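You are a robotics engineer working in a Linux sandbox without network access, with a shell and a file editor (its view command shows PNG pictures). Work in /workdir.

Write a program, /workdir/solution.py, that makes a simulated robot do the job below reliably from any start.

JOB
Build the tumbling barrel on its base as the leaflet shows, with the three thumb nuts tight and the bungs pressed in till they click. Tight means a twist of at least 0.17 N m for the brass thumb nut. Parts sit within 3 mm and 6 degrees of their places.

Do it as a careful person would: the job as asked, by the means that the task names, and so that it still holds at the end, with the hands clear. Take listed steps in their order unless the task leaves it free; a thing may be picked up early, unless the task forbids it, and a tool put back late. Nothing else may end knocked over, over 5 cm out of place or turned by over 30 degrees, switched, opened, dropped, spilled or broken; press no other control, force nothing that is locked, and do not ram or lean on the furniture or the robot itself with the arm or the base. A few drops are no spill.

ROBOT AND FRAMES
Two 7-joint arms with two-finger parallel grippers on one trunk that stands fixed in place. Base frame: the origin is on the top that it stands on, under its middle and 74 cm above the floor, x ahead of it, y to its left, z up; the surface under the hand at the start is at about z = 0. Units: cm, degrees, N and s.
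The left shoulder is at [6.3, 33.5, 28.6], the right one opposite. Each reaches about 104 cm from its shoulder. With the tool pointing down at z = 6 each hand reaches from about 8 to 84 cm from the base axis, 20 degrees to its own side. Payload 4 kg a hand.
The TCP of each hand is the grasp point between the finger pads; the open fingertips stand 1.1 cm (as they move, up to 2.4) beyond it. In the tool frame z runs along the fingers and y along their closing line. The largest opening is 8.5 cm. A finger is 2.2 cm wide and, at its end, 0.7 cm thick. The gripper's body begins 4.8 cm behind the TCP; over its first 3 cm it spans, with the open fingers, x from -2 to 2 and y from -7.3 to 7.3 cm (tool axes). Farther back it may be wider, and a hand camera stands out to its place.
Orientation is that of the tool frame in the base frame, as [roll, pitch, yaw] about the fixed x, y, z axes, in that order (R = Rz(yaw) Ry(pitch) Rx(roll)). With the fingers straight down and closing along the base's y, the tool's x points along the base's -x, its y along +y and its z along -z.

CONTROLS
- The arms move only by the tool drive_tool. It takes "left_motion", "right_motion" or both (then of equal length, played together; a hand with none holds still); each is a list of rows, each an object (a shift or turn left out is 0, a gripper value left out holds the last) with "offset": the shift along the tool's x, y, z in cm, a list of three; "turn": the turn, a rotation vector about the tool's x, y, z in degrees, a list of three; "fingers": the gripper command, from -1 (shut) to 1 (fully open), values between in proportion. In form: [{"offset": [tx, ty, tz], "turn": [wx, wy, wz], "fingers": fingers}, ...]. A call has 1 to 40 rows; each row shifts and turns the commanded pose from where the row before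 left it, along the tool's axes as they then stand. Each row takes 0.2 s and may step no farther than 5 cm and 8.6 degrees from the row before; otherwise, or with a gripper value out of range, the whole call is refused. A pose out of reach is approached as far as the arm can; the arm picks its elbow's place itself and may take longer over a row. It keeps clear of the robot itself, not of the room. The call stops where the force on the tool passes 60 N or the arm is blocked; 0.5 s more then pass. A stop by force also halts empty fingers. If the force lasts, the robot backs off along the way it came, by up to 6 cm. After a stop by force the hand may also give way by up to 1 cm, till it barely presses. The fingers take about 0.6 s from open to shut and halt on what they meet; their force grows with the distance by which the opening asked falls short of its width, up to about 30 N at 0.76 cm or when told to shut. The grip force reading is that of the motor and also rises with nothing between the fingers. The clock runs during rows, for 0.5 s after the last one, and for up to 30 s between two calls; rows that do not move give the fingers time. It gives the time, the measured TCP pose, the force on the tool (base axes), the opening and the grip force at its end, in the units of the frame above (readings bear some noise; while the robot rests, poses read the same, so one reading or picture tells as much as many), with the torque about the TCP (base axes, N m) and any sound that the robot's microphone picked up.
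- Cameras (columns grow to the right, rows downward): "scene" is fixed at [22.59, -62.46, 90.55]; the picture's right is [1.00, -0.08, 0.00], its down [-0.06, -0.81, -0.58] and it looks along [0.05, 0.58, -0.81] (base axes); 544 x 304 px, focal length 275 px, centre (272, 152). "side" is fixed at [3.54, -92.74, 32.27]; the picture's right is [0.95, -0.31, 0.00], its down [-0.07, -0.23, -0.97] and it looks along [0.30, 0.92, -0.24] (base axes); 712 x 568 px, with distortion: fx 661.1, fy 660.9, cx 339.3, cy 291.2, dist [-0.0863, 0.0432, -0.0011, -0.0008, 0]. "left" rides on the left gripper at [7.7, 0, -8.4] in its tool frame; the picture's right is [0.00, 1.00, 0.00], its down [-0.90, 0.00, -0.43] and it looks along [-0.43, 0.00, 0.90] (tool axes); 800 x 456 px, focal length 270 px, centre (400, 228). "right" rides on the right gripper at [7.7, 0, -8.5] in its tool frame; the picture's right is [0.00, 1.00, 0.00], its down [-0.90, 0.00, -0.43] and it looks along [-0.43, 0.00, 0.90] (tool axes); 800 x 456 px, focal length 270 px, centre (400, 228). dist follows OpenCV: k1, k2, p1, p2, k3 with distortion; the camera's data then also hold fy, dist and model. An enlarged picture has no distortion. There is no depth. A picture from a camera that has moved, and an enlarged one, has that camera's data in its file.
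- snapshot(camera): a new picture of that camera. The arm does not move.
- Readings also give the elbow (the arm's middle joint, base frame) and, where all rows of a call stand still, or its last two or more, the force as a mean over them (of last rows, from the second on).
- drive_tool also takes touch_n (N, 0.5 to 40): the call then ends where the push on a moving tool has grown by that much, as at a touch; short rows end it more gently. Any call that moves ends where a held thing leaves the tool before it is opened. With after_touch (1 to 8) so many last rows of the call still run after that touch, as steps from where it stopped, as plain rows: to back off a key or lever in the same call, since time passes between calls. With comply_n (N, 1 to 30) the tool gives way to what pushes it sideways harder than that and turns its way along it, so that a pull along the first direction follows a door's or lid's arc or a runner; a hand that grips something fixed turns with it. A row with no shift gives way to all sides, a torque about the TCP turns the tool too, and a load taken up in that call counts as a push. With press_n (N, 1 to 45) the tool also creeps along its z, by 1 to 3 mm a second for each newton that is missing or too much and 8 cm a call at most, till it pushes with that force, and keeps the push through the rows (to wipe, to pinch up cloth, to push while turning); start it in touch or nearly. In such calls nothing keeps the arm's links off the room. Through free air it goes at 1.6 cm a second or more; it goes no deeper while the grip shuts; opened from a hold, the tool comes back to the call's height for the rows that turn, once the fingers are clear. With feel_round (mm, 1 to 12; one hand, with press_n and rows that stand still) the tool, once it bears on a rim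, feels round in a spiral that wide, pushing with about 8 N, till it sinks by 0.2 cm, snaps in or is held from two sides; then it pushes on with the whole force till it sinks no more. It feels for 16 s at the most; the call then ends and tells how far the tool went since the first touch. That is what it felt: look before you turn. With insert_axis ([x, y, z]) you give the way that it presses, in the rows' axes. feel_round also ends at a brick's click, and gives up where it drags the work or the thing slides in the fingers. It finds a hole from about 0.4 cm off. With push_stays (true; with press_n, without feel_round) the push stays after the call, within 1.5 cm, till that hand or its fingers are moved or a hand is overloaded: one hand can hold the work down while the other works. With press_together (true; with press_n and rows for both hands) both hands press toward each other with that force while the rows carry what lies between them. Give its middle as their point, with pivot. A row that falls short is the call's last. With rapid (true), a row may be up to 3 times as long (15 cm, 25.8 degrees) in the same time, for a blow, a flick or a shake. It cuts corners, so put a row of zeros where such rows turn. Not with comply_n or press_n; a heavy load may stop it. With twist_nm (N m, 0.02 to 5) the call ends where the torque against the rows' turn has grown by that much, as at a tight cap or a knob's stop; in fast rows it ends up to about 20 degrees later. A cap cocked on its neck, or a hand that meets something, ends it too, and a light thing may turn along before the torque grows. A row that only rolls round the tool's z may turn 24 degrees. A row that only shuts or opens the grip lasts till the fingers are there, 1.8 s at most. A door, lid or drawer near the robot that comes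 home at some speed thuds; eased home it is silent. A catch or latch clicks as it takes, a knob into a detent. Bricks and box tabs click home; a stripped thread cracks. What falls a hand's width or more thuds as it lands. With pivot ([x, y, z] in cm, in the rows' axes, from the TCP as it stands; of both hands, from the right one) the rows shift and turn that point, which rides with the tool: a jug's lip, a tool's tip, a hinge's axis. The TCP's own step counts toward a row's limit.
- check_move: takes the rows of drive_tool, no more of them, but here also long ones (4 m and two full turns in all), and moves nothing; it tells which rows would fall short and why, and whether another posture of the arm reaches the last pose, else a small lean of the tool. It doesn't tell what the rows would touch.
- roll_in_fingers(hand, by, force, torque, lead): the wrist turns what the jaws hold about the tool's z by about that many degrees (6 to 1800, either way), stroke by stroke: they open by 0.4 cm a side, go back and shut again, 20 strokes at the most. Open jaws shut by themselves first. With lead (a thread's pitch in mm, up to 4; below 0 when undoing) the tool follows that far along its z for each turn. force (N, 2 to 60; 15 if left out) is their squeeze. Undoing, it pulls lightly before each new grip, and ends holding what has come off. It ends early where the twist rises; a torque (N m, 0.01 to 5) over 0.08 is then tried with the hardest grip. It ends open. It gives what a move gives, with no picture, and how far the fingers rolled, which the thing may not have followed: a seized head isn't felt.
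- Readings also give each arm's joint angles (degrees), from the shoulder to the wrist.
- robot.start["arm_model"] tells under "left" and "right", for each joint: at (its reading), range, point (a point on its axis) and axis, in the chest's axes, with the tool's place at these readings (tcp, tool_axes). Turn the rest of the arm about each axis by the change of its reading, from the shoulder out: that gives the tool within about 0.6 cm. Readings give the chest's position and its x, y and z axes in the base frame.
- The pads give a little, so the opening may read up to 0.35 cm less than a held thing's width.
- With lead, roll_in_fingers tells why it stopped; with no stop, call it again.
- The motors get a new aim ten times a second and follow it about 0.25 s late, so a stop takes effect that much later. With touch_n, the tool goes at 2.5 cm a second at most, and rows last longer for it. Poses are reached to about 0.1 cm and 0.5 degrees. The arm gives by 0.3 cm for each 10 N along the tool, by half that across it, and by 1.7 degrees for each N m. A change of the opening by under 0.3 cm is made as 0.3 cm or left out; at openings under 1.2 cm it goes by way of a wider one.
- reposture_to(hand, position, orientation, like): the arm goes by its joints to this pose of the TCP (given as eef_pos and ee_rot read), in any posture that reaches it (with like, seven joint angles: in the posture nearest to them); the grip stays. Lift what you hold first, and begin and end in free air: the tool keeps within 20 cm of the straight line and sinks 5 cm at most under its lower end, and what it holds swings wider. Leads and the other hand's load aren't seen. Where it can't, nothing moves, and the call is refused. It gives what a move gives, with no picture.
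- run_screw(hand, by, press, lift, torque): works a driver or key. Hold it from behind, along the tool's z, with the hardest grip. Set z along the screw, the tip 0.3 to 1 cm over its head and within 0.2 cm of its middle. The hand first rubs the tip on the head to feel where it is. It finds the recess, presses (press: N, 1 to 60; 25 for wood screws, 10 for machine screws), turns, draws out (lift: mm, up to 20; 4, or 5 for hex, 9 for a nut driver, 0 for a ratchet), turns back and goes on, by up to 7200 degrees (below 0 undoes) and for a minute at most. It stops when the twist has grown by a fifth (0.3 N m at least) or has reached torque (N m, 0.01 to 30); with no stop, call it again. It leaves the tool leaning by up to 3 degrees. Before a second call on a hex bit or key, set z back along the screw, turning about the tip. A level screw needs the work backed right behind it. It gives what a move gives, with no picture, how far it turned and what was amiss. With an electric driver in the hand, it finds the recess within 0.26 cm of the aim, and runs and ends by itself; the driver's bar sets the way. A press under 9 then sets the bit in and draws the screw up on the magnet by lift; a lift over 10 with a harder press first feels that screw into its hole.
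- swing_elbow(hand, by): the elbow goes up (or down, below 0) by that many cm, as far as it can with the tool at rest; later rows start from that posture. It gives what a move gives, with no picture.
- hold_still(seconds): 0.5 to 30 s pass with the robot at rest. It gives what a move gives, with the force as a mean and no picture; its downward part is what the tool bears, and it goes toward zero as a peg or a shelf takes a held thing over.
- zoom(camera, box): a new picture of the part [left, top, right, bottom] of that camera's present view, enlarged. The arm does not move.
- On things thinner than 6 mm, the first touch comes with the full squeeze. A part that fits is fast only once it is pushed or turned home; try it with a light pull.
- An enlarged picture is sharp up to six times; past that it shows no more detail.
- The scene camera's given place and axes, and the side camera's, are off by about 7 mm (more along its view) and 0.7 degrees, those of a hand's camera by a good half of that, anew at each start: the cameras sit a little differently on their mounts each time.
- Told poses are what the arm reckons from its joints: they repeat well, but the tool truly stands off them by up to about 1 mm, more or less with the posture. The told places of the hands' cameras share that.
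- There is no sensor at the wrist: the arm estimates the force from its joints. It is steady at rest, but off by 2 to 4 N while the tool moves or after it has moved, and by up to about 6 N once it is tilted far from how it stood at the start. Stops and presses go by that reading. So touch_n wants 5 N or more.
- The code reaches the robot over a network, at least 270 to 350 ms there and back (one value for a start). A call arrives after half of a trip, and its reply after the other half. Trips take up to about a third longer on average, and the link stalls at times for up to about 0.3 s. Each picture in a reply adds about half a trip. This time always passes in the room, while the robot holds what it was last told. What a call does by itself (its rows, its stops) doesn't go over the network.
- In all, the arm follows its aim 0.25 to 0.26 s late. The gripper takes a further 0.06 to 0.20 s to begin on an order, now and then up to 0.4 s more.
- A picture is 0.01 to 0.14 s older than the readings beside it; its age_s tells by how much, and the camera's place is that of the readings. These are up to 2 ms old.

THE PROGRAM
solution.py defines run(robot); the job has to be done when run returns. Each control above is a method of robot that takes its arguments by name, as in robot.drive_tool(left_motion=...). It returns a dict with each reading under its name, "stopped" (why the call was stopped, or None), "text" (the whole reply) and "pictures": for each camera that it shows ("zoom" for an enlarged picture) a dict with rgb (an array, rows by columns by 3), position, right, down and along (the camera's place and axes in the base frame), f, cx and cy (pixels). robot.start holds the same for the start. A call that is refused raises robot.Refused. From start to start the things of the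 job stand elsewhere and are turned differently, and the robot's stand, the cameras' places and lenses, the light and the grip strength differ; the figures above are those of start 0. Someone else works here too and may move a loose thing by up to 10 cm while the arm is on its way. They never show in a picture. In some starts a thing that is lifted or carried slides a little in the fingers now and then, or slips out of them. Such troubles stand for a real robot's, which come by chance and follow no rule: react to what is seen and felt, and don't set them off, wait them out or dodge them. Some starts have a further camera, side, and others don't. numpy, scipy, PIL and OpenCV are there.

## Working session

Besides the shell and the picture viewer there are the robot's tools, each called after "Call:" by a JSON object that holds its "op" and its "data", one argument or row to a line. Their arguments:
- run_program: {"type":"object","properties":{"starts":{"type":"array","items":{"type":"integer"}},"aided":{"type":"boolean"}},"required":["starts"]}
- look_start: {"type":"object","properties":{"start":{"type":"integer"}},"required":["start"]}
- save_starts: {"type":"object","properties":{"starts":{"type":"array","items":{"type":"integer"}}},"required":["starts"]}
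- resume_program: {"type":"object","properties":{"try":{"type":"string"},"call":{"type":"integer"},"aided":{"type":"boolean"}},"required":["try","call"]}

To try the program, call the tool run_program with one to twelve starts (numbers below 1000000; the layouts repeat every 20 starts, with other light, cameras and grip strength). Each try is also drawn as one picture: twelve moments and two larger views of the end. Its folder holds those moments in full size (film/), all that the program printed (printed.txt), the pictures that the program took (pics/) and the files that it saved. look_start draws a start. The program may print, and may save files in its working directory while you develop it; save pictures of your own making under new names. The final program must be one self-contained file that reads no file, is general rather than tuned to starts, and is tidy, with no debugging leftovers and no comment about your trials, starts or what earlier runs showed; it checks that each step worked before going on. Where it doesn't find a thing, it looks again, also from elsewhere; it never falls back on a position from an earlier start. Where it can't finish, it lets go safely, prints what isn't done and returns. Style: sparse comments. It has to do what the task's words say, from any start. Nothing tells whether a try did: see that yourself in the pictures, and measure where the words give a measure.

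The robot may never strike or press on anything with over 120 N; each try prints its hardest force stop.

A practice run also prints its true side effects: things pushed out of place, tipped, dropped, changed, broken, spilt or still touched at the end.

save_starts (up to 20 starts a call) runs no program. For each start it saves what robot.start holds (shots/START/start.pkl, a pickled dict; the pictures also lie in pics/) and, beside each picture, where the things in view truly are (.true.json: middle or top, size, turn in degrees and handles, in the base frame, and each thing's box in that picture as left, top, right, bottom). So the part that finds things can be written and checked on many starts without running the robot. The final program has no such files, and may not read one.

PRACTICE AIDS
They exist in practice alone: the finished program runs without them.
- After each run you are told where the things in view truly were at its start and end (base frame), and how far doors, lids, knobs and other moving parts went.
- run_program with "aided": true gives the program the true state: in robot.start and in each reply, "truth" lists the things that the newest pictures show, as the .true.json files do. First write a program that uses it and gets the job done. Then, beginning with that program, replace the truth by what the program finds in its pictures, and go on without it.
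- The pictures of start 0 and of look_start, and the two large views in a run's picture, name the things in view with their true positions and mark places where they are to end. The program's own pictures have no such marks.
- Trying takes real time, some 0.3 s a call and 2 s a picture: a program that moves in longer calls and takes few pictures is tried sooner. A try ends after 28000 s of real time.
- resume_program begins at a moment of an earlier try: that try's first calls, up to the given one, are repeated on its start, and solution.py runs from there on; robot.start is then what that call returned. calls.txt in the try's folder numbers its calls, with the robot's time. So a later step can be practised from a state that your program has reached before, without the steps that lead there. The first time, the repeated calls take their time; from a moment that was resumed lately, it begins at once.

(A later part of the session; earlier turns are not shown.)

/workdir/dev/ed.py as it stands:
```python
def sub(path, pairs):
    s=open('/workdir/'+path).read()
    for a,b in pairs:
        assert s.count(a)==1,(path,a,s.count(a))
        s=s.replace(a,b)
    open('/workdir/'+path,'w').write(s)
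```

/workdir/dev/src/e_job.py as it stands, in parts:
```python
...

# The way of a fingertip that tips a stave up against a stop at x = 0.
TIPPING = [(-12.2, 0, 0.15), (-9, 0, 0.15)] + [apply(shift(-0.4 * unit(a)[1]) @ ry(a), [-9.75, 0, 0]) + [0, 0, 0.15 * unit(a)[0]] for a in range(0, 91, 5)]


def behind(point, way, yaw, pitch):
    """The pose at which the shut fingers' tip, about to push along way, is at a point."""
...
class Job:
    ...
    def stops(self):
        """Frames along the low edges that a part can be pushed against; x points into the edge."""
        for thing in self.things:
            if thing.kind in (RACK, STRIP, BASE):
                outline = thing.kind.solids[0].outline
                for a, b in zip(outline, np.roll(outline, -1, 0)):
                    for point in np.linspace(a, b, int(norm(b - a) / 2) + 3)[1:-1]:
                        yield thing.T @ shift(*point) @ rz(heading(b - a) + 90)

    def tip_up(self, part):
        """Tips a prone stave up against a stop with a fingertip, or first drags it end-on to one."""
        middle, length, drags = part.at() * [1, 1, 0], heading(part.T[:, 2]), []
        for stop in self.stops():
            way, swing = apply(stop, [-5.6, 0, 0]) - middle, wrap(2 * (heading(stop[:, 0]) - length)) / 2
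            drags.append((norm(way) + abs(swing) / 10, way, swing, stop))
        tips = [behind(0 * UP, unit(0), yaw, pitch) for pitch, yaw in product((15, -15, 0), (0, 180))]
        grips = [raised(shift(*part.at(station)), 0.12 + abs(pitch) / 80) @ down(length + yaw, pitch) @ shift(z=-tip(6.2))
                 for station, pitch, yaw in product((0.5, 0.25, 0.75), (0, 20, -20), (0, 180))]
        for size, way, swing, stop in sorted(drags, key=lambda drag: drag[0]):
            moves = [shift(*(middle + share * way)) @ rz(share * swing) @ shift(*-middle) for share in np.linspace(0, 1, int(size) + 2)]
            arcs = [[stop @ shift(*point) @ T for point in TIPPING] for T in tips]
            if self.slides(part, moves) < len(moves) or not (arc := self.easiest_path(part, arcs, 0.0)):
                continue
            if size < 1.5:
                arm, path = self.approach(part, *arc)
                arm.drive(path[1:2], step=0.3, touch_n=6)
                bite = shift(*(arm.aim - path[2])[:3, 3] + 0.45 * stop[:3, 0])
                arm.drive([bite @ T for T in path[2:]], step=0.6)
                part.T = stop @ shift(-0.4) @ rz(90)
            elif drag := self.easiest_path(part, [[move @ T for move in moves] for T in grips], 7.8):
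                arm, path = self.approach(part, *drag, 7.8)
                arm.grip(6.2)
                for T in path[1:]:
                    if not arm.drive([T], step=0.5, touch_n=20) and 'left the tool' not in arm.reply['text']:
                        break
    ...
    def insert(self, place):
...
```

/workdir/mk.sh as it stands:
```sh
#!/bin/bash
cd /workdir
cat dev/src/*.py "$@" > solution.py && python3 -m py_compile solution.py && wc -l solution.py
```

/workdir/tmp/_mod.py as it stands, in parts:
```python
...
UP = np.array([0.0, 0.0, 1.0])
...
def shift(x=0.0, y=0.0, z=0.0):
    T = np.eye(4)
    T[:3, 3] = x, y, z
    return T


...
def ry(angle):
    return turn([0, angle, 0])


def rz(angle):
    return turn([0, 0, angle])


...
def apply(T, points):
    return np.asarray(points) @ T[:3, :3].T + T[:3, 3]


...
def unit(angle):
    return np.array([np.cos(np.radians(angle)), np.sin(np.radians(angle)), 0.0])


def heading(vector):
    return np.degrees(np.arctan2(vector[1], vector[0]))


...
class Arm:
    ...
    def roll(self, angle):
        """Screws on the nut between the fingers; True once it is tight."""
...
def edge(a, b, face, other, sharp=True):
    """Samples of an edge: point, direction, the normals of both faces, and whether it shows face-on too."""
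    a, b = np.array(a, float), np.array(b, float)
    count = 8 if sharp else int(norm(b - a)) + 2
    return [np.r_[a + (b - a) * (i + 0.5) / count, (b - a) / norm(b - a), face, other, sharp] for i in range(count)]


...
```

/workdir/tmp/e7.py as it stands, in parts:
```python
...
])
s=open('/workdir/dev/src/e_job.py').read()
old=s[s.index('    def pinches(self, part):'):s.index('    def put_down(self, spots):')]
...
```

```bash
cd /workdir; for s in 21 25; do echo == $s; grep -n "TOPPLED\|^> tip_up\|^> shove\|^> restage\|!!!\|touch_n': 6\|touch_n': 20\|thud" runs/040_start$s/log.txt | cut -c1-230; done
```

```text
== 21
46:TOPPLED
53:> restage stave [18.62 -9.22  0.34] yaw 171.6 lean 89.8 [ 42.05 -29.93   0.8 ] yaw -90.0 lean 0.0 cpu 16
55:> tip_up stave [18.62 -9.22  0.34] yaw 171.6 lean 89.8 cpu 17
62:  #59 160 l drive 2 {'touch_n': 20} [ 18.   -17.17   2.1 ] [180.   -0.1 -94.4] F [-0.1 -1.3  3.7] op 6.33 q [ 57  53 -34  91  38  48 -12] ['stopped in row 2 (left hand): the held thing left the tool; the commanded pose is now t
63:  #60 162 l drive 2 {'touch_n': 20} [ 18.42 -17.65   2.12] [179.8  -0.1 -90.4] F [-1.  -2.1  3.9] op 6.33 q [ 57  54 -33  90  36  48 -14] ['stopped in row 2 (left hand): the held thing left the tool; the commanded pose is now t
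64:  #61 163 l drive 2 {'touch_n': 20} [ 19.02 -18.15   2.11] [179.8   0.2 -86.4] F [-1.6 -1.3  3.6] op 6.28 q [ 57  54 -32  88  35  49 -16] ['stopped in row 2 (left hand): the held thing left the tool; the commanded pose is now t
65:  #62 164 l drive 2 {'touch_n': 20} [ 19.46 -18.63   2.12] [-179.8    0.   -82.3] F [-0.1 -0.6  3.8] op 6.28 q [ 58  54 -31  87  34  49 -19]  
66:  #63 165 l drive 2 {'touch_n': 20} [ 19.97 -19.     2.09] [-179.9    0.1  -78.3] F [-0.6 -1.   2.2] op 6.33 q [ 58  54 -30  86  33  49 -22]  
67:  #64 166 l drive 2 {'touch_n': 20} [ 20.44 -19.45   2.11] [-179.9    0.   -74.3] F [-0.8 -2.8  1.9] op 6.28 q [ 58  55 -30  84  32  50 -24]  
68:  #65 167 l drive 2 {'touch_n': 20} [ 20.96 -19.89   2.1 ] [-179.9    0.   -70.1] F [-0.7 -1.6  1.7] op 6.28 q [ 59  55 -28  83  31  50 -27]  
69:  #66 169 l drive 2 {'touch_n': 20} [ 21.32 -20.3    2.12] [180.    0.  -66.3] F [ 0.  -0.1  1.6] op 6.33 q [ 59  55 -28  82  30  50 -29]  
70:  #67 170 l drive 2 {'touch_n': 20} [ 21.86 -20.73   2.09] [180.    0.  -62.2] F [-1.  -0.2  3. ] op 6.33 q [ 59  55 -27  81  28  51 -32]  
71:  #68 171 l drive 2 {'touch_n': 20} [ 22.26 -21.1    2.09] [179.9   0.1 -58.1] F [-1.  -0.4  2.8] op 6.33 q [ 60  56 -26  79  27  51 -34]  
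72:  #69 172 l drive 2 {'touch_n': 20} [ 22.72 -21.48   2.07] [179.9   0.2 -54.3] F [ 0.  -0.3  3.6] op 6.33 q [ 60  56 -25  78  26  52 -37]  
73:  #70 173 l drive 2 {'touch_n': 20} [ 23.17 -21.81   2.06] [-180.    -0.2  -49.9] F [-0.6 -0.8  2.6] op 6.33 q [ 60  56 -24  77  25  52 -40]  
74:  #71 175 l drive 2 {'touch_n': 20} [ 23.6  -22.22   2.05] [-180.    -0.2  -46.2] F [-2.7 -1.5  3.4] op 6.33 q [ 61  56 -23  76  24  52 -43]  
75:  #72 176 l drive 2 {'touch_n': 20} [ 24.03 -22.49   2.08] [180.   -0.1 -42.3] F [-0.3 -1.9  2.9] op 6.33 q [ 61  57 -22  75  23  52 -45]  
76:  #73 177 l drive 2 {'touch_n': 20} [ 24.4  -22.87   2.11] [-179.9    0.   -38.1] F [-2.8 -2.   2.8] op 6.33 q [ 61  57 -21  74  22  53 -48]  
77:  #74 178 l drive 2 {'touch_n': 20} [ 24.84 -23.22   2.07] [-179.9    0.   -34.1] F [-3.   0.   1.6] op 6.33 q [ 62  57 -20  72  21  54 -51]  
78:  #75 179 l drive 2 {'touch_n': 20} [ 25.25 -23.53   2.08] [-179.9    0.1  -30. ] F [-1.8  0.1  3.3] op 6.33 q [ 62  58 -19  71  20  54 -54]  
104:> restage stave [ 17.27 -18.83   0.31] yaw -120.0 lean 89.9 [ 42.05 -29.93   0.8 ] yaw -90.0 lean 0.0 cpu 36
106:> tip_up stave [ 17.27 -18.83   0.31] yaw -120.0 lean 89.9 cpu 37
111:  #104 264 l drive 2 {'touch_n': 20} [ 22.36 -21.96   2.14] [-179.8    0.1  -30. ] F [-1.9  0.   3.7] op 6.23 q [ 64  55 -18  77  19  51 -56]  
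112:  #105 265 l drive 2 {'touch_n': 20} [ 23.17 -22.43   2.18] [-179.8    0.1  -30. ] F [-2.1  0.   3.1] op 6.23 q [ 64  56 -18  75  18  52 -56]  
123:> restage stave [ 18.42 -19.64   0.3 ] yaw -119.9 lean 89.8 [ 42.05 -29.93   0.8 ] yaw -90.0 lean 0.0 cpu 38
125:> tip_up stave [ 18.42 -19.64   0.3 ] yaw -119.9 lean 89.8 cpu 39
129:  #117 293 l drive 11 {'touch_n': 6} [ 18.56 -19.72   2.97] [-179.8  -15.   -30. ] F [-0.1 -1.7  2.4] op 0.0 q [ 80  46  -5  97  31  32 -79] ['stopped in row 11 (left hand): the force on the tool changed by as much as was aske
154:> restage stave [ 19.27 -20.21   0.26] yaw -119.8 lean 89.5 [ 42.05 -29.93   0.8 ] yaw -90.0 lean 0.0 cpu 56
156:> tip_up stave [ 19.27 -20.21   0.26] yaw -119.8 lean 89.5 cpu 57
160:  #144 388 l drive 11 {'touch_n': 6} [ 18.92 -20.01   2.97] [-179.8   15.4  -30. ] F [-0.9 -1.7  1.5] op 0.0 q [ 61  59 -21  69   8  66 -48] ['stopped in row 11 (left hand): the force on the tool changed by as much as was aske
185:!!! insert Setback it slipped out of the fingers
199:> restage stave [ 38.94 -40.78   1.04] yaw 174.0 lean 71.7 [ 42.1  -29.93   0.8 ] yaw -90.0 lean 0.0 cpu 77
210:  #187 520 r drive 18 {'touch_n': 6} [ 35.03 -72.86   9.24] [ 178.9   74.8 -151.1] F [-3.4 -1.1  4.3] op 6.83 q [-98  70 -21  81 -45  78 -36]  
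212:  #189 522 r drive 4 {'touch_n': 6} [ 34.95 -72.92   8.6 ] [-179.9   74.8 -149.9] F [-3.5 -2.4  4.8] op 6.83 q [-98  71 -20  81 -45  78 -36] ['stopped in row 4 (right hand): the force on the tool changed by as much as was aske
237:> restage stave [ 28.25 -76.72   0.24] yaw -62.8 lean 89.0 [ 42.1  -29.93   0.8 ] yaw -90.0 lean 0.0 cpu 99
239:> tip_up stave [ 28.25 -76.72   0.24] yaw -62.8 lean 89.0 cpu 100
244:  #217 597 r drive 2 {'touch_n': 20} [ 33.2  -73.81   2.09] [180.   -0.1  25.3] F [ 0.8 -0.2  2.6] op 6.33 q [-79  52 -37  96  42  46  48]  
245:  #218 598 r drive 2 {'touch_n': 20} [ 33.77 -73.26   2.12] [179.9  -0.1  23.1] F [0.7 0.4 4.2] op 6.28 q [-78  52 -36  97  41  45  45]  
246:  #219 601 r drive 2 {'touch_n': 20} [ 34.32 -72.72   2.28] [179.5   0.   21.1] F [1.4 1.3 2.4] op 7.04 q [-76  51 -36  97  41  44  42] ['stopped in row 2 (right hand): the held thing left the tool; the commanded pose is now t
247:  #220 602 r drive 2 {'touch_n': 20} [ 34.81 -72.14   2.13] [179.9   0.   18.7] F [ 0.8 -1.7  5.2] op 6.33 q [-75  51 -35  97  40  44  39]  
248:  #221 603 r drive 2 {'touch_n': 20} [ 35.25 -71.55   2.09] [179.8   0.1  16.7] F [-1.  -0.1  4.3] op 6.33 q [-74  51 -34  98  39  44  37]  
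249:  #222 605 r drive 2 {'touch_n': 20} [ 35.82 -70.92   1.9 ] [-179.9    0.    14.6] F [0.8 0.6 2.1] op 7.13 q [-73  51 -34  98  39  43  34]  
250:  #223 606 r drive 2 {'touch_n': 20} [ 36.33 -70.41   2.09] [179.7   0.   12.4] F [1.  0.9 3.7] op 6.33 q [-71  50 -33  98  38  43  31] ['stopped in row 2 (right hand): the held thing left the tool; the commanded pose is now t
251:  #224 608 r drive 2 {'touch_n': 20} [ 36.96 -69.73   2.06] [179.9  -0.1  10.7] F [-0.4 -0.3  2.1] op 7.15 q [-70  50 -32  99  37  42  29] ['stopped in row 2 (right hand): the held thing left the tool; the commanded pose is no
252:  #225 609 r drive 2 {'touch_n': 20} [ 37.3  -69.35   2.13] [179.6  -0.1   8.3] F [-0.5  0.1  5.5] op 6.28 q [-69  50 -32  99  37  42  26]  
253:  #226 610 r drive 2 {'touch_n': 20} [ 37.87 -68.68   2.12] [-180.     0.1    6.1] F [-1.1 -0.7  4.9] op 6.28 q [-68  49 -31  99  36  42  24]  
254:  #227 611 r drive 2 {'touch_n': 20} [ 38.5  -68.09   2.15] [180.    0.    4.1] F [-0.4  0.2  3.9] op 6.28 q [-66  49 -30  99  35  42  22]  
255:  #228 612 r drive 2 {'touch_n': 20} [ 39.03 -67.51   2.15] [179.7   0.    1.7] F [-0.3 -0.6  5.3] op 6.28 q [-65  49 -29  99  35  41  18]  
256:  #229 614 r drive 2 {'touch_n': 20} [ 39.48 -66.99   2.13] [179.8  -0.2  -0.4] F [-0.6 -1.5  4.5] op 6.28 q [-64  49 -29 100  34  40  16]  
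== 25
44:TOPPLED
51:> restage stave [59.05 30.79  0.28] yaw -35.3 lean 89.0 [42.05 -0.03  0.8 ] yaw -90.0 lean 0.0 cpu 14
53:> tip_up stave [59.05 30.79  0.28] yaw -35.3 lean 89.0 cpu 15
58:  #55 144 l drive 2 {'touch_n': 20} [61.49 34.86  2.22] [179.8   0.   50.5] F [ 0.8 -1.7  0.9] op 6.23 q [  1  51   6  83  -6  46 -44]  
59:  #56 145 l drive 2 {'touch_n': 20} [60.92 34.88  2.2 ] [-179.9   -0.2   46.1] F [ 1.8 -0.7  1.5] op 6.23 q [  1  51   5  84  -5  45 -40]  
60:  #57 146 l drive 2 {'touch_n': 20} [60.36 34.89  2.21] [180.    0.1  42. ] F [ 2.  -0.9  1.9] op 6.23 q [  0  50   4  85  -4  45 -37]  
61:  #58 147 l drive 2 {'touch_n': 20} [59.76 34.91  2.19] [179.9   0.1  37.7] F [ 3.4 -1.2  1.2] op 6.23 q [ -1  50   2  87  -3  44 -33]  
62:  #59 148 l drive 2 {'touch_n': 20} [59.21 34.91  2.19] [179.7  -0.1  33.6] F [ 4.  -1.3  2.7] op 6.23 q [ -2  49   1  88  -2  43 -30]  
63:  #60 150 l drive 2 {'touch_n': 20} [58.66 34.92  2.19] [-180.    -0.1   29.5] F [ 1.7 -0.5  2.4] op 6.23 q [ -2  48   0  89   0  42 -27]  
64:  #61 151 l drive 2 {'touch_n': 20} [58.16 34.93  2.18] [179.9  -0.2  25.2] F [ 1.7 -1.1  2.5] op 6.23 q [ -3  48  -1  91   1  41 -24]  
65:  #62 152 l drive 2 {'touch_n': 20} [57.58 34.91  2.18] [179.9  -0.2  21.2] F [ 3.4 -1.4  3.4] op 6.23 q [ -3  48  -2  92   2  40 -20]  
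66:  #63 153 l drive 2 {'touch_n': 20} [57.03 34.93  2.22] [180.    0.1  16.8] F [ 3.4 -1.2  3.1] op 6.23 q [ -4  47  -3  93   3  40 -17]  
67:  #64 155 l drive 2 {'touch_n': 20} [56.52 34.96  2.19] [-180.    -0.1   12.6] F [ 3.5 -1.   3.1] op 6.23 q [ -6  47  -5  94   6  39 -15]  
68:  #65 156 l drive 2 {'touch_n': 20} [55.89 34.93  2.2 ] [179.9  -0.2   8.5] F [ 2.3 -1.   1.7] op 6.23 q [ -6  46  -6  95   7  38 -12]  
69:  #66 157 l drive 2 {'touch_n': 20} [55.39 34.95  2.2 ] [179.9  -0.3   4.3] F [ 2.2 -0.6  1.5] op 6.23 q [-7 46 -8 96  9 38 -9]  
70:  #67 158 l drive 2 {'touch_n': 20} [54.87 34.98  2.2 ] [-179.9   -0.3    0.2] F [1.9 0.1 1.4] op 6.23 q [-8 46 -8 98 10 37 -6]  
96:> restage stave [60.66 35.05  0.21] yaw 90.5 lean 89.6 [42.05 -0.03  0.8 ] yaw -90.0 lean 0.0 cpu 32
98:> tip_up stave [60.66 35.05  0.21] yaw 90.5 lean 89.6 cpu 33
102:  #95 241 l drive 11 {'touch_n': 6} [59.85 34.94  2.99] [-179.9  -15.1   -0.2] F [ 3.1  0.2 -0.1] op 0.0 q [ -5  43  -3 104   6  18  -2] ['stopped in row 10 (left hand): the force on the tool changed by as much as was asked; t
128:> restage stave [59.39 35.14  0.28] yaw 90.5 lean 89.7 [42.05 -0.03  0.8 ] yaw -90.0 lean 0.0 cpu 49
130:> tip_up stave [59.39 35.14  0.28] yaw 90.5 lean 89.7 cpu 50
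134:  #123 328 l drive 11 {'touch_n': 6} [60.4  34.81  2.76] [-180.    -0.7    0.1] F [ 1.  -2.6  0. ] op 0.0 q [ 0 49  4 86 -4 44  5] ['stopped in row 10 (left hand): the force on the tool changed by as much as was asked; the com
159:> restage stave [59.97 35.19  0.2 ] yaw 90.0 lean 89.6 [42.05 -0.03  0.8 ] yaw -90.0 lean 0.0 cpu 66
161:> tip_up stave [59.97 35.19  0.2 ] yaw 90.0 lean 89.6 cpu 67
165:  #150 414 l drive 11 {'touch_n': 6} [59.87 34.91  2.93] [179.7 -15.3   0.1] F [ 2.4 -2.9  0.3] op 0.0 q [  0  43   5 104 -13  18  15] ['stopped in row 10 (left hand): the force on the tool changed by as much as was asked; the
190:> restage stave [60.18 35.29  0.23] yaw 90.9 lean 89.7 [42.05 -0.03  0.8 ] yaw -90.0 lean 0.0 cpu 83
192:> tip_up stave [60.18 35.29  0.23] yaw 90.9 lean 89.7 cpu 84
196:  #177 501 l drive 11 {'touch_n': 6} [60.41 34.84  2.81] [179.8  -0.2  -0.3] F [ 0.7 -1.3  1.1] op 0.0 q [  8  50  17  86 -18  47  17] ['stopped in row 10 (left hand): the force on the tool changed by as much as was asked; the
221:> restage stave [59.97 35.18  0.23] yaw 89.7 lean 89.6 [42.05 -0.03  0.8 ] yaw -90.0 lean 0.0 cpu 100
223:> tip_up stave [59.97 35.18  0.23] yaw 89.7 lean 89.6 cpu 100
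227:  #204 586 l drive 11 {'touch_n': 6} [59.83 34.89  2.97] [179.7 -15.4  -0.1] F [ 1.  -0.4  0.3] op 0.0 q [  7  44  15 105 -34  20  33] ['stopped in row 11 (left hand): the force on the tool changed by as much as was asked; the
253:> restage stave [60.5  35.24  0.2 ] yaw 91.9 lean 89.6 [42.05 -0.03  0.8 ] yaw -90.0 lean 0.0 cpu 117
255:> tip_up stave [60.5  35.24  0.2 ] yaw 91.9 lean 89.6 cpu 118
```

```bash
cd /workdir; for s in 25 21 28; do echo == $s; grep -A3 "drive 11 {'touch_n': 6}\|drive 10 {'touch_n': 6}" runs/040_start$s/log.txt | cut -c1-200; done; grep -n "^> tip_up" runs/040_start28/log.txt | cut -c1-100
```

```text
== 25
  #95 241 l drive 11 {'touch_n': 6} [59.85 34.94  2.99] [-179.9  -15.1   -0.2] F [ 3.1  0.2 -0.1] op 0.0 q [ -5  43  -3 104   6  18  -2] ['stopped in row 10 (left hand): the force on the tool changed 
  #96 250 l drive 37  [50.04 34.92 12.62] [-179.9  -15.    -0.2] F [ 1.2 -0.2 -0.7] op 0.0 q [ -8  24  -6 118   4  23  -1]  
  #97 251 l drive 2  [50.   34.89 14.65] [-179.9  -15.    -0.2] F [ 0.5 -1.3 -1.5] op 0.0 q [ -8  21  -6 117   4  27   0]  
  #98 252 l drive 2  [50.01 34.94 22.18] [-179.8  -15.    -0.2] F [ 1.  -1.3 -1.3] op 0.0 q [ -9  14  -7 110   2  41   1]  
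--
  #123 328 l drive 11 {'touch_n': 6} [60.4  34.81  2.76] [-180.    -0.7    0.1] F [ 1.  -2.6  0. ] op 0.0 q [ 0 49  4 86 -4 44  5] ['stopped in row 10 (left hand): the force on the tool changed by as 
  #124 336 l drive 37  [50.82 34.87 12.98] [179.7  -0.4   0. ] F [ 1.7 -1.7 13.2] op 0.0 q [  0  30   4 102  -3  48   5]  
  #125 338 l drive 3  [50.54 35.03 14.28] [179.8  -0.1   0. ] F [ 0.6 -0.4 -1. ] op 0.0 q [  0  29   4 101  -3  50   5]  
  #126 339 l drive 2  [50.58 35.03 22.05] [179.8  -0.2   0. ] F [ 0.1 -0.3 -0.5] op 0.0 q [ 0 23  4 94 -2 63  5]  
--
  #150 414 l drive 11 {'touch_n': 6} [59.87 34.91  2.93] [179.7 -15.3   0.1] F [ 2.4 -2.9  0.3] op 0.0 q [  0  43   5 104 -13  18  15] ['stopped in row 10 (left hand): the force on the tool changed by
  #151 422 l drive 37  [50.25 34.89 13.21] [179.7 -15.7   0.1] F [ 1.7 -1.3 11.3] op 0.0 q [  2  22   7 119 -11  24  13]  
  #152 424 l drive 3  [50.05 35.02 14.49] [179.7 -15.2   0.1] F [-0.1 -1.2 -0.7] op 0.0 q [  3  21   8 118 -10  27  12]  
  #153 425 l drive 2  [49.96 35.02 22.11] [179.8 -15.2   0.1] F [ 0.3 -3.2 -2.5] op 0.0 q [  5  13  10 111  -6  41   9]  
--
  #177 501 l drive 11 {'touch_n': 6} [60.41 34.84  2.81] [179.8  -0.2  -0.3] F [ 0.7 -1.3  1.1] op 0.0 q [  8  50  17  86 -18  47  17] ['stopped in row 10 (left hand): the force on the tool changed by
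  #178 509 l drive 37  [50.77 34.88 12.99] [179.7  -0.3  -0.3] F [ 1.6 -2.7 10.8] op 0.0 q [ 10  31  19 102 -14  49  16]  
  #179 510 l drive 3  [50.6  34.94 14.37] [179.8  -0.2  -0.3] F [ 1.1 -0.6  0.3] op 0.0 q [ 11  30  20 101 -13  51  15]  
  #180 512 l drive 2  [50.55 34.96 22.12] [179.8  -0.3  -0.3] F [ 0.2 -0.9 -1. ] op 0.0 q [12 24 21 95 -9 63 12]  
--
  #204 586 l drive 11 {'touch_n': 6} [59.83 34.89  2.97] [179.7 -15.4  -0.1] F [ 1.  -0.4  0.3] op 0.0 q [  7  44  15 105 -34  20  33] ['stopped in row 11 (left hand): the force on the tool changed by
  #205 594 l drive 37  [50.08 34.87 13.2 ] [179.7 -15.5  -0.2] F [ 0.2 -1.3 10.3] op 0.0 q [ 14  23  23 119 -26  26  28]  
  #206 596 l drive 2  [49.89 34.97 14.53] [179.8 -15.1  -0.2] F [-0.3 -1.5 -1.1] op 0.0 q [ 16  22  25 118 -23  29  26]  
  #207 597 l drive 2  [49.97 34.96 22.14] [179.8 -15.2  -0.2] F [ 0.5 -2.1 -2.5] op 0.0 q [ 21  14  30 111 -14  42  17]  
== 21
  #117 293 l drive 11 {'touch_n': 6} [ 18.56 -19.72   2.97] [-179.8  -15.   -30. ] F [-0.1 -1.7  2.4] op 0.0 q [ 80  46  -5  97  31  32 -79] ['stopped in row 11 (left hand): the force on the tool chan
  #118 301 l drive 37  [ 26.99 -24.63  12.43] [-179.8  -15.   -30.1] F [-1.  -1.9 -0.2] op 0.0 q [ 69  44 -11  78  25  50 -61]  
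  #119 302 l drive 2  [ 26.99 -24.61  14.55] [-179.9  -15.   -30. ] F [-1.  -2.5  0.4] op 0.0 q [ 69  43 -12  77  24  53 -60]  
  #120 303 l drive 2  [ 27.01 -24.59  22.12] [-179.9  -15.   -30. ] F [-0.2 -1.8  0.4] op 0.0 q [ 68  38 -13  71  22  63 -56]  
--
  #144 388 l drive 11 {'touch_n': 6} [ 18.92 -20.01   2.97] [-179.8   15.4  -30. ] F [-0.9 -1.7  1.5] op 0.0 q [ 61  59 -21  69   8  66 -48] ['stopped in row 11 (left hand): the force on the tool chan
  #145 396 l drive 37  [ 27.44 -24.87  12.6 ] [-179.7   15.1  -29.6] F [-1.2  0.2  0.3] op 0.0 q [ 60  64 -20  38   8  92 -42]  
  #146 398 l drive 2  [ 27.42 -24.88  14.62] [-179.8   15.1  -29.6] F [-0.2 -0.9 -0.8] op 0.0 q [ 60  63 -20  36   8  95 -42]  
  #147 400 l drive 2  [ 27.45 -24.94  22.11] [-179.7   15.1  -29.6] F [-0.9 -3.1  1.4] op 0.0 q [ 62  62 -19  22   7 108 -42]  
== 28
  #94 252 l drive 11 {'touch_n': 6} [ 10.47 -13.68   2.72] [-180.   -14.8    9.7] F [-2.4 -1.  -1.2] op 0.0 q [ 102   46   13  100    8   39 -109] ['stopped in row 9 (left hand): the force on the tool
  #95 260 l drive 37  [ 20.14 -11.98  12.22] [-179.9  -15.     9.8] F [-1.9 -0.4 -1. ] op 0.0 q [ 92  34  14  99  10  48 -96]  
  #96 262 l drive 3  [ 20.13 -12.06  14.24] [-179.9  -15.     9.7] F [-0.5 -1.1 -2.6] op 0.0 q [ 92  33  14  97  10  51 -95]  
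  #97 263 l drive 2  [ 20.12 -12.05  21.9 ] [179.9 -14.9   9.7] F [-1.5 -1.2 -0.7] op 0.0 q [ 92  27  14  91  10  63 -93]  
--
  #121 342 l drive 11 {'touch_n': 6} [ 10.52 -13.7    2.7 ] [-180.    14.6 -170.4] F [-1.4 -0.8 -0.8] op 0.0 q [ 80  48 -21  99  41  48  43] ['stopped in row 10 (left hand): the force on the tool chan
  #122 350 l drive 37  [ 20.26 -12.08  12.26] [ 179.7   15.  -170.4] F [ 0.2 -1.7  0.6] op 0.0 q [ 66  37 -25  97  37  56  61]  
  #123 352 l drive 3  [ 20.18 -12.01  14.27] [ 179.7   15.  -170.4] F [ 1.2 -1.  -1. ] op 0.0 q [ 65  36 -26  96  35  59  62]  
  #124 353 l drive 2  [ 20.19 -12.09  21.86] [ 179.8   15.  -170.5] F [-1.  -1.8 -1.3] op 0.0 q [ 63  30 -29  90  31  70  68]  
--
  #149 432 l drive 11 {'touch_n': 6} [ 11.63 -13.36   2.83] [-179.7  -14.9 -170.3] F [-1.3 -1.4 -1.5] op 0.0 q [ 49  52 -39 101  25  38  74] ['stopped in row 11 (left hand): the force on the tool chan
  #150 440 l drive 37  [ 21.43 -11.9   12.68] [-179.9  -14.9 -170.4] F [ 0.8 -1.8  3.6] op 0.0 q [ 35  46 -47  92  20  57  87]  
  #151 441 l drive 2  [ 21.39 -11.78  14.54] [ 179.9  -14.9 -170.4] F [ 1.3 -1.3 -1.6] op 0.0 q [ 34  44 -48  90  19  60  88]  
  #152 443 l drive 2  [ 21.38 -11.76  22.13] [ 180.   -14.9 -170.5] F [-0.3 -0.3 -1.5] op 0.0 q [ 33  39 -51  84  15  71  88]  
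57:> tip_up stave [16.64 -6.66  0.39] yaw 138.7 lean 89.4 cpu 16
97:> tip_up stave [ 10.69 -13.82   0.37] yaw -80.5 lean 89.2 cpu 33
128:> tip_up stave [ 12.01 -13.64   0.38] yaw -80.3 lean 90.0 cpu 51
160:> tip_up stave [ 12.09 -13.58   0.32] yaw -80.8 lean 89.7 cpu 70
```

View /workdir/runs/040_start25/film.png

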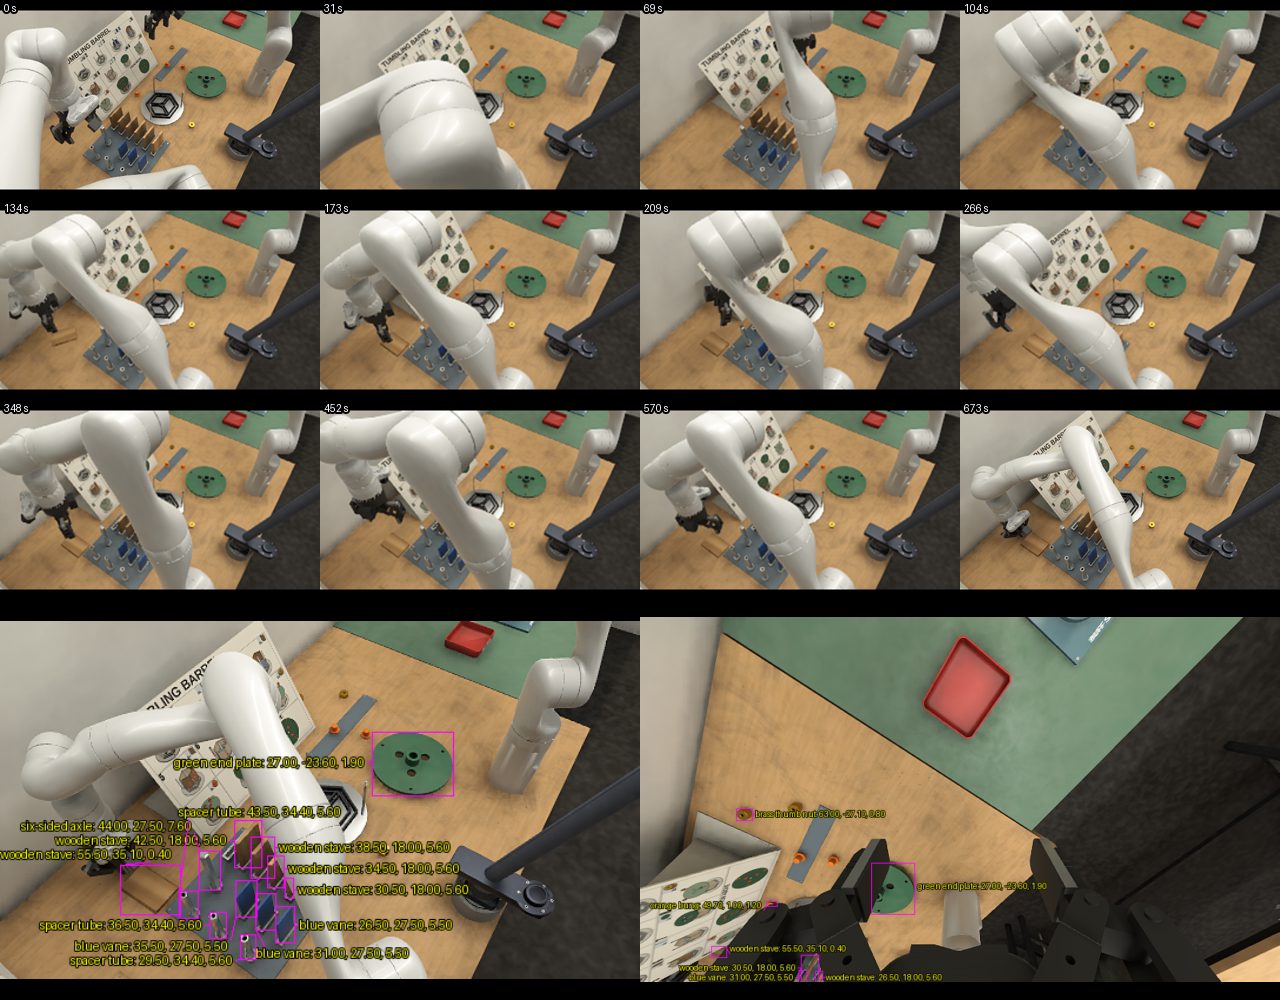

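```bash
cd /workdir; cat > tmp/e1.py <<'EOF'
import sys; sys.path.insert(0,'dev')
from ed import sub
sub('dev/src/e_job.py',[
('''

# The way of a fingertip that tips a stave up against a stop at x = 0.
TIPPING = [(-12.2, 0, 0.15), (-9, 0, 0.15)] + [apply(shift(-0.4 * unit(a)[1]) @ ry(a), [-9.75, 0, 0]) + [0, 0, 0.15 * unit(a)[0]] for a in range(0, 91, 5)]
''','''

def tipping(edge):
    """The way of a fingertip that tips a stave up against an edge at x = 0. It can't stand on an edge lower than it is
    thick, so there it is turned over."""
    arc = [apply(shift(-0.4 * unit(angle)[1]) @ ry(angle), [-9.75, 0, 0]) + 0.15 * unit(angle)[0] * UP
           for angle in range(0, 91 if edge > 0.7 else 106, 5)]
    return [(-12.2, 0, 0.15), (-9, 0, 0.15), *arc]
'''),
('''        """Frames along the low edges that a part can be pushed against; x points into the edge."""''',
 '''        """Frames along the low edges that a part can be pushed against, with x into the edge, and the edges' heights."""'''),
('''                outline = thing.kind.solids[0].outline
                for a, b in zip(outline, np.roll(outline, -1, 0)):''','''                slab = thing.kind.solids[0]
                for a, b in zip(slab.outline, np.roll(slab.outline, -1, 0)):'''),
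("yield thing.T @ shift(*point) @ rz(heading(b - a) + 90)", "yield thing.T @ shift(*point) @ rz(heading(b - a) + 90), slab.high"),
("for stop in self.stops():", "for stop, edge in self.stops():"),
("way, swing, stop))", "way, swing, stop, edge))"),
("for size, way, swing, stop in", "for size, way, swing, stop, edge in"),
("for point in TIPPING]", "for point in tipping(edge)]"),
("0.45 * stop[:3, 0])", "0.4 * stop[:3, 0])"),
])
EOF
python3 tmp/e1.py; ./mk.sh dev/dbg.py dev/topple.py
```

```text
1856 solution.py
```

Call:
{"op": "run_program", "data": {
  "starts": [25,29,30],
  "aided": true
}}

```text
start 25: the program ran to its end; ended at 438 s after 169 calls; force stops 0; side effects: none; picture: runs/041_start25/film.png
truly, at the start (base frame, cm): wooden stave middle [26.5, 18.0, 5.6], turned -90.0 degrees; wooden stave middle [30.5, 18.0, 5.6], turned -90.0 degrees; wooden stave middle [34.5, 18.0, 5.6], turned -90.0 degrees; wooden stave middle [38.5, 18.0, 5.6], turned -90.0 degrees; wooden stave middle [42.5, 18.0, 5.6], turned -90.0 degrees; wooden stave middle [46.5, 18.0, 5.6], turned -90.0 degrees; blue vane middle [26.5, 27.5, 5.5], turned -90.0 degrees; blue vane middle [31.0, 27.5, 5.5], turned -90.0 degrees; blue vane middle [35.5, 27.5, 5.5], turned -90.0 degrees; six-sided axle middle [44.0, 27.5, 7.6], turned -90.0 degrees; spacer tube middle [29.5, 34.4, 5.6], turned -90.0 degrees; spacer tube middle [36.5, 34.4, 5.6], turned -90.0 degrees; spacer tube middle [43.5, 34.4, 5.6], turned -90.0 degrees; green end plate middle [27.0, -23.6, 1.9], turned 176.0 degrees; brass thumb nut middle [63.0, -27.1, 0.8], turned 7.0 degrees; orange bung middle [49.7, 1.0, 1.2], turned -91.0 degrees
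truly, at the end (base frame, cm): wooden stave middle [26.5, 18.0, 5.6], turned -90.0 degrees; wooden stave middle [30.5, 18.0, 5.6], turned -90.0 degrees; wooden stave middle [34.5, 18.0, 5.6], turned -90.0 degrees; wooden stave middle [38.5, 18.0, 5.6], turned -90.0 degrees; wooden stave middle [42.5, 18.0, 5.6], turned -90.0 degrees; wooden stave middle [42.1, 0.0, 5.8], turned 90.0 degrees; blue vane middle [26.5, 27.5, 5.5], turned -90.0 degrees; blue vane middle [31.0, 27.5, 5.5], turned -90.0 degrees; blue vane middle [35.5, 27.5, 5.5], turned -90.0 degrees; six-sided axle middle [44.0, 27.5, 7.6], turned -90.0 degrees; spacer tube middle [29.5, 34.4, 5.6], turned -90.0 degrees; spacer tube middle [36.5, 34.4, 5.6], turned -90.0 degrees; spacer tube middle [43.5, 34.4, 5.6], turned -90.0 degrees; green end plate middle [27.0, -23.6, 1.9], turned 176.0 degrees; brass thumb nut middle [63.0, -27.1, 0.8], turned 7.0 degrees; orange bung middle [49.7, 1.0, 1.2], turned -91.0 degrees
done

start 29: the program ran to its end; ended at 196 s after 79 calls; force stops 0; side effects: none; picture: runs/041_start29/film.png
truly, at the start (base frame, cm): wooden stave middle [21.5, -7.0, 5.6], turned -90.0 degrees; wooden stave middle [25.5, -7.0, 5.6], turned -90.0 degrees; wooden stave middle [29.5, -7.0, 5.6], turned -90.0 degrees; wooden stave middle [33.5, -7.0, 5.6], turned -90.0 degrees; wooden stave middle [37.5, -7.0, 5.6], turned -90.0 degrees; wooden stave middle [41.5, -7.0, 5.6], turned -90.0 degrees; blue vane middle [21.5, 2.5, 5.5], turned -90.0 degrees; blue vane middle [26.0, 2.5, 5.5], turned -90.0 degrees; blue vane middle [30.5, 2.5, 5.5], turned -90.0 degrees; six-sided axle middle [39.0, 2.5, 7.6], turned -90.0 degrees; spacer tube middle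 [24.5, 9.4, 5.6], turned -90.0 degrees; spacer tube middle [31.5, 9.4, 5.6], turned -90.0 degrees; spacer tube middle [38.5, 9.4, 5.6], turned -90.0 degrees; green end plate middle [15.6, -52.0, 1.9], turned 63.0 degrees; brass thumb nut middle [35.6, -47.7, 0.8], turned 175.0 degrees; orange bung middle [58.1, -60.5, 1.2], turned 1.0 degrees
truly, at the end (base frame, cm): wooden stave middle [21.5, -7.0, 5.6], turned -90.0 degrees; wooden stave middle [25.5, -7.0, 5.6], turned -90.0 degrees; wooden stave middle [29.5, -7.0, 5.6], turned -90.0 degrees; wooden stave middle [33.5, -7.0, 5.6], turned -90.0 degrees; wooden stave middle [37.1, -24.9, 5.8], turned -90.0 degrees; wooden stave middle [14.3, -21.0, 0.4], turned 179.0 degrees; blue vane middle [21.5, 2.5, 5.5], turned -90.0 degrees; blue vane middle [26.0, 2.5, 5.5], turned -90.0 degrees; blue vane middle [30.5, 2.5, 5.5], turned -90.0 degrees; six-sided axle middle [39.0, 2.5, 7.6], turned -90.0 degrees; spacer tube middle [24.5, 9.4, 5.6], turned -90.0 degrees; spacer tube middle [31.5, 9.4, 5.6], turned -90.0 degrees; spacer tube middle [38.5, 9.4, 5.6], turned -90.0 degrees; green end plate middle [15.6, -52.0, 1.9], turned 63.0 degrees; brass thumb nut middle [35.6, -47.7, 0.8], turned 175.0 degrees; orange bung middle [58.1, -60.5, 1.2], turned 1.0 degrees
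stave: the arm was held up
done

start 30: the program crashed; ended at 632 s after 231 calls; force stops 0; side effects: barrel stave is still touched; picture: runs/041_start30/film.png
truly, at the start (base frame, cm): wooden stave middle [26.5, 13.0, 5.6], turned -90.0 degrees; wooden stave middle [30.5, 13.0, 5.6], turned -90.0 degrees; wooden stave middle [34.5, 13.0, 5.6], turned -90.0 degrees; wooden stave middle [38.5, 13.0, 5.6], turned -90.0 degrees; wooden stave middle [42.5, 13.0, 5.6], turned -90.0 degrees; wooden stave middle [46.5, 13.0, 5.6], turned -90.0 degrees; blue vane middle [26.5, 22.5, 5.5], turned -90.0 degrees; blue vane middle [31.0, 22.5, 5.5], turned -90.0 degrees; blue vane middle [35.5, 22.5, 5.5], turned -90.0 degrees; six-sided axle middle [44.0, 22.5, 7.6], turned -90.0 degrees; spacer tube middle [29.5, 29.4, 5.6], turned -90.0 degrees; spacer tube middle [36.5, 29.4, 5.6], turned -90.0 degrees; spacer tube middle [43.5, 29.4, 5.6], turned -90.0 degrees; green end plate middle [30.9, -27.3, 1.9], turned -5.0 degrees; brass thumb nut middle [56.4, -32.4, 0.8], turned -137.0 degrees; orange bung middle [32.9, -54.3, 1.2], turned -130.0 degrees
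truly, at the end (base frame, cm): wooden stave middle [26.5, 13.0, 5.6], turned -90.0 degrees; wooden stave middle [30.5, 13.0, 5.6], turned -90.0 degrees; wooden stave middle [34.5, 13.0, 5.6], turned -90.0 degrees; wooden stave middle [38.5, 13.0, 5.6], turned -90.0 degrees; wooden stave middle [42.5, 13.0, 5.6], turned -90.0 degrees; wooden stave middle [42.9, -5.0, 10.3], turned -90.0 degrees; blue vane middle [26.5, 22.5, 5.5], turned -90.0 degrees; blue vane middle [31.0, 22.5, 5.5], turned -90.0 degrees; blue vane middle [35.5, 22.5, 5.5], turned -90.0 degrees; six-sided axle middle [44.0, 22.5, 7.6], turned -90.0 degrees; spacer tube middle [29.5, 29.4, 5.6], turned -90.0 degrees; spacer tube middle [36.5, 29.4, 5.6], turned -90.0 degrees; spacer tube middle [43.5, 29.4, 5.6], turned -90.0 degrees; green end plate middle [30.9, -27.3, 1.9], turned -5.0 degrees; brass thumb nut middle [56.4, -32.4, 0.8], turned -137.0 degrees; orange bung middle [32.9, -54.3, 1.2], turned -130.0 degrees
call cap
```

```bash
cd /workdir; for s in 25 29 30; do echo == $s; grep -n "TOPPLED\|^> tip_up\|^> shove\|^> restage\|!!!\|touch_n': 6\|thud\|^> take\|^> put_d" runs/041_start$s/log.txt | cut -c1-170; done; grep -B8 -A6 "held up" runs/041_start29/log.txt | cut -c1-330
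```

```text
== 25
30:> take stave [46.5  18.    0.58] yaw -89.9 lean 0.0 left [ 0.    0.   10.93] yaw 0.0 lean 180.0   cpu 10
44:TOPPLED
51:> restage stave [58.94 30.96  0.31] yaw -35.1 lean 89.2 [42.05 -0.04  0.8 ] yaw -89.9 lean 0.0 cpu 13
53:> tip_up stave [58.94 30.96  0.31] yaw -35.1 lean 89.2 cpu 14
96:> restage stave [60.59 35.06  0.22] yaw 90.3 lean 89.7 [42.05 -0.04  0.8 ] yaw -89.9 lean 0.0 cpu 28
98:> tip_up stave [60.59 35.06  0.22] yaw 90.3 lean 89.7 cpu 28
102:  #95 238 l drive 11 {'touch_n': 6} [59.86 35.03  2.98] [-179.9  -15.5    0. ] F [ 2.3 -0.4  0.1] op 0.0 q [ -5  43  -4 104   7  17  -4] ['stopped in row 10 (left han
129:> restage stave [54.61 36.36  0.24] yaw -76.8 lean 83.1 [42.05 -0.04  0.8 ] yaw -89.9 lean 0.0 cpu 43
130:> take stave [54.61 36.36  0.24] yaw -76.8 lean 83.1 left [-0.    1.12  4.69] yaw -90.0 lean 60.0   cpu 44
139:> put_down  cpu 46
143:  #133 360 l drive 34 {'touch_n': 6} [ 37.14 -41.12   5.82] [ 180.   -60.  -120.2] F [-2.5 -1.   3.1] op 6.84 q [ 35  85 -51  44 -13  46  92]  
145:  #135 362 l drive 3 {'touch_n': 6} [ 37.25 -40.99   5.31] [ 179.5  -59.5 -119.7] F [-3.2 -1.6  7.5] op 6.84 q [ 35  86 -50  43 -13  46  92]  
146:  #136 364 l drive 11 {'touch_n': 6} [ 37.28 -41.     5.3 ] [ 178.9  -59.7 -119.3] F [-3.  -1.4  3.7] op 6.84 q [ 35  86 -50  42 -13  47  92] ['stopped in row 4 (left
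158:> take stave [ 36.6  -42.08  -0.06] yaw -28.1 lean 0.9 right [ 0.    0.   10.93] yaw 0.0 lean 180.0   cpu 52
== 29
30:> take stave [41.55 -6.92  0.56] yaw -89.9 lean 0.1 left [-0.25  0.   11.03] yaw 0.0 lean 170.0   cpu 11
46:TOPPLED
55:> restage stave [ 14.25 -25.94   0.27] yaw -1.6 lean 89.3 [ 37.14 -24.92   0.8 ] yaw -89.9 lean 0.0 cpu 15
57:> tip_up stave [ 14.25 -25.94   0.27] yaw -1.6 lean 89.3 cpu 16
60:!!! approach Setback the arm was held up
61:!!! tip_up Setback the arm was held up
64:> take stave [37.55 -6.92  0.56] yaw -89.9 lean 0.1 left [-0.25  0.   11.03] yaw 0.0 lean 170.0   cpu 17
== 30
28:> take stave [46.46 12.93  0.57] yaw -90.0 lean 0.1 left [ 0.    0.   10.93] yaw 0.0 lean 180.0   cpu 11
44:TOPPLED
51:> restage stave [16.19  1.38  0.22] yaw 53.8 lean 89.6 [42.07 -5.03  0.8 ] yaw -90.1 lean 0.0 cpu 14
53:> tip_up stave [16.19  1.38  0.22] yaw 53.8 lean 89.6 cpu 15
97:> restage stave [25.54  1.34  0.31] yaw 62.3 lean 89.8 [42.07 -5.03  0.8 ] yaw -90.1 lean 0.0 cpu 32
99:> tip_up stave [25.54  1.34  0.31] yaw 62.3 lean 89.8 cpu 32
132:> restage stave [26.62  0.75  0.34] yaw 61.6 lean 89.9 [42.07 -5.03  0.8 ] yaw -90.1 lean 0.0 cpu 50
134:> tip_up stave [26.62  0.75  0.34] yaw 61.6 lean 89.9 cpu 51
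138:  #127 317 l drive 11 {'touch_n': 6} [19.    5.18  2.91] [-180.    15.   -30.1] F [-0.9  1.1 -1.5] op 0.0 q [ 62  38   5 120 -17  37 -12] ['stopped in row 10 (left ha
163:> restage stave [27.92 -0.22  0.32] yaw 60.0 lean 89.8 [42.07 -5.03  0.8 ] yaw -90.1 lean 0.0 cpu 69
165:> tip_up stave [27.92 -0.22  0.32] yaw 60.0 lean 89.8 cpu 70
169:  #154 403 l drive 11 {'touch_n': 6} [19.03  5.22  2.95] [-180.    15.2  -30.3] F [-0.6  0.3 -1. ] op 0.0 q [ 58  38   0 120 -12  36 -17] ['stopped in row 11 (left ha
195:> restage stave [18.8   5.19  0.29] yaw -120.6 lean 89.4 [42.07 -5.03  0.8 ] yaw -90.1 lean 0.0 cpu 86
197:> tip_up stave [18.8   5.19  0.29] yaw -120.6 lean 89.4 cpu 86
203:  #184 499 r drive 11 {'touch_n': 6} [18.55  5.33  2.96] [-179.9   15.1  149.9] F [-1.1 -1.9  2.9] op 0.0 q [ 64  45 -28 109  48  48  26] ['stopped in row 11 (right h
228:> restage stave [19.36  4.76  0.27] yaw -120.2 lean 89.1 [42.07 -5.03  0.8 ] yaw -90.1 lean 0.0 cpu 105
230:> tip_up stave [19.36  4.76  0.27] yaw -120.2 lean 89.1 cpu 105
234:  #211 581 r drive 11 {'touch_n': 6} [18.9   4.97  2.91] [179.9 -15.  149.8] F [-1.8 -0.7 -1.6] op 0.0 q [ 29  50 -46 116  39  30  52] ['stopped in row 11 (right hand
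246:> take stave [27.76 -0.04 -0.2 ] yaw 55.7 lean 0.2 right [ 0.    0.   10.93] yaw 0.0 lean 180.0   cpu 107
  #53 146 l drive 29  [ 14.14 -21.31  12.76] [-179.9   -0.2   29.8] F [-0.2  1.4 -0.1] op 8.5 q [107  48  48  80 -37  67 -84]  
    best [50, 52, 54] examine stave 0.56 [0.56 0.56 0.47 0.56 0.53] [ 14.53 -15.95   0.39] yaw 178.4 lean 90.7 moved [0.28 0.36 0.02] ERR [ 0.09  0.06 -0.07] tilt 90
  -> examine True cpu 15
> restage stave [ 14.25 -25.94   0.27] yaw -1.6 lean 89.3 [ 37.14 -24.92   0.8 ] yaw -89.9 lean 0.0 cpu 15
  -> restage False cpu 16
> tip_up stave [ 14.25 -25.94   0.27] yaw -1.6 lean 89.3 cpu 16
> approach stave [ 14.25 -25.94   0.27] yaw -1.6 lean 89.3 left   cpu 16
  #56 155 l drive 24  [ 14.36 -20.94  17.37] [-179.9    0.   -91.6] F [ 0.1 -0.2 -1.3] op 7.81 q [ 93  39  21  77 -14  66  21] ['left hand out of reach, approached as far as the arm can: row 21 (row 21: the arm would meet the other arm; sh'] 
!!! approach Setback the arm was held up
!!! tip_up Setback the arm was held up
  #57 156 l drive 2  [ 14.32 -20.94  19.38] [-179.9   -0.1  -91.6] F [ 1.   0.5 -2. ] op 7.81 q [ 94  38  23  76 -15  69  21]  
  #58 157 l drive 1  [ 14.45 -20.9   22.06] [-179.9   -0.1  -91.5] F [-0.6  0.2 -1.7] op 7.81 q [ 93  36  23  73 -14  73  21]  
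> take stave [37.55 -6.92  0.56] yaw -89.9 lean 0.1 left [-0.25  0.   11.03] yaw 0.0 lean 170.0   cpu 17
  #59 161 l drive 11  [37.65 -6.67 15.48] [179.8  -9.9 -89.8] F [ 0.1 -0.8 -0.3] op 2.27 q [ 61  32  22  96 -24  50  62]  
    best [60] take stave 0.80 [0.8  0.86] [37.51 -6.95  0.56] yaw -89.9 lean 0.0 moved [-0.04 -0.03 -0.  ] ERR [ 0.01  0.05 -0.04] tilt 0
  #61 164 l drive 9 {'touch_n': 10} [37.42 -6.85 11.55] [179.8  -9.9 -89.8] F [-0.9 -1.6  2.5] op 2.27 q [ 60  35  19  99 -26  44  64]  
```

```bash
cd /workdir; ./mk.sh dev/dbg.py
```

```text
1824 solution.py
```

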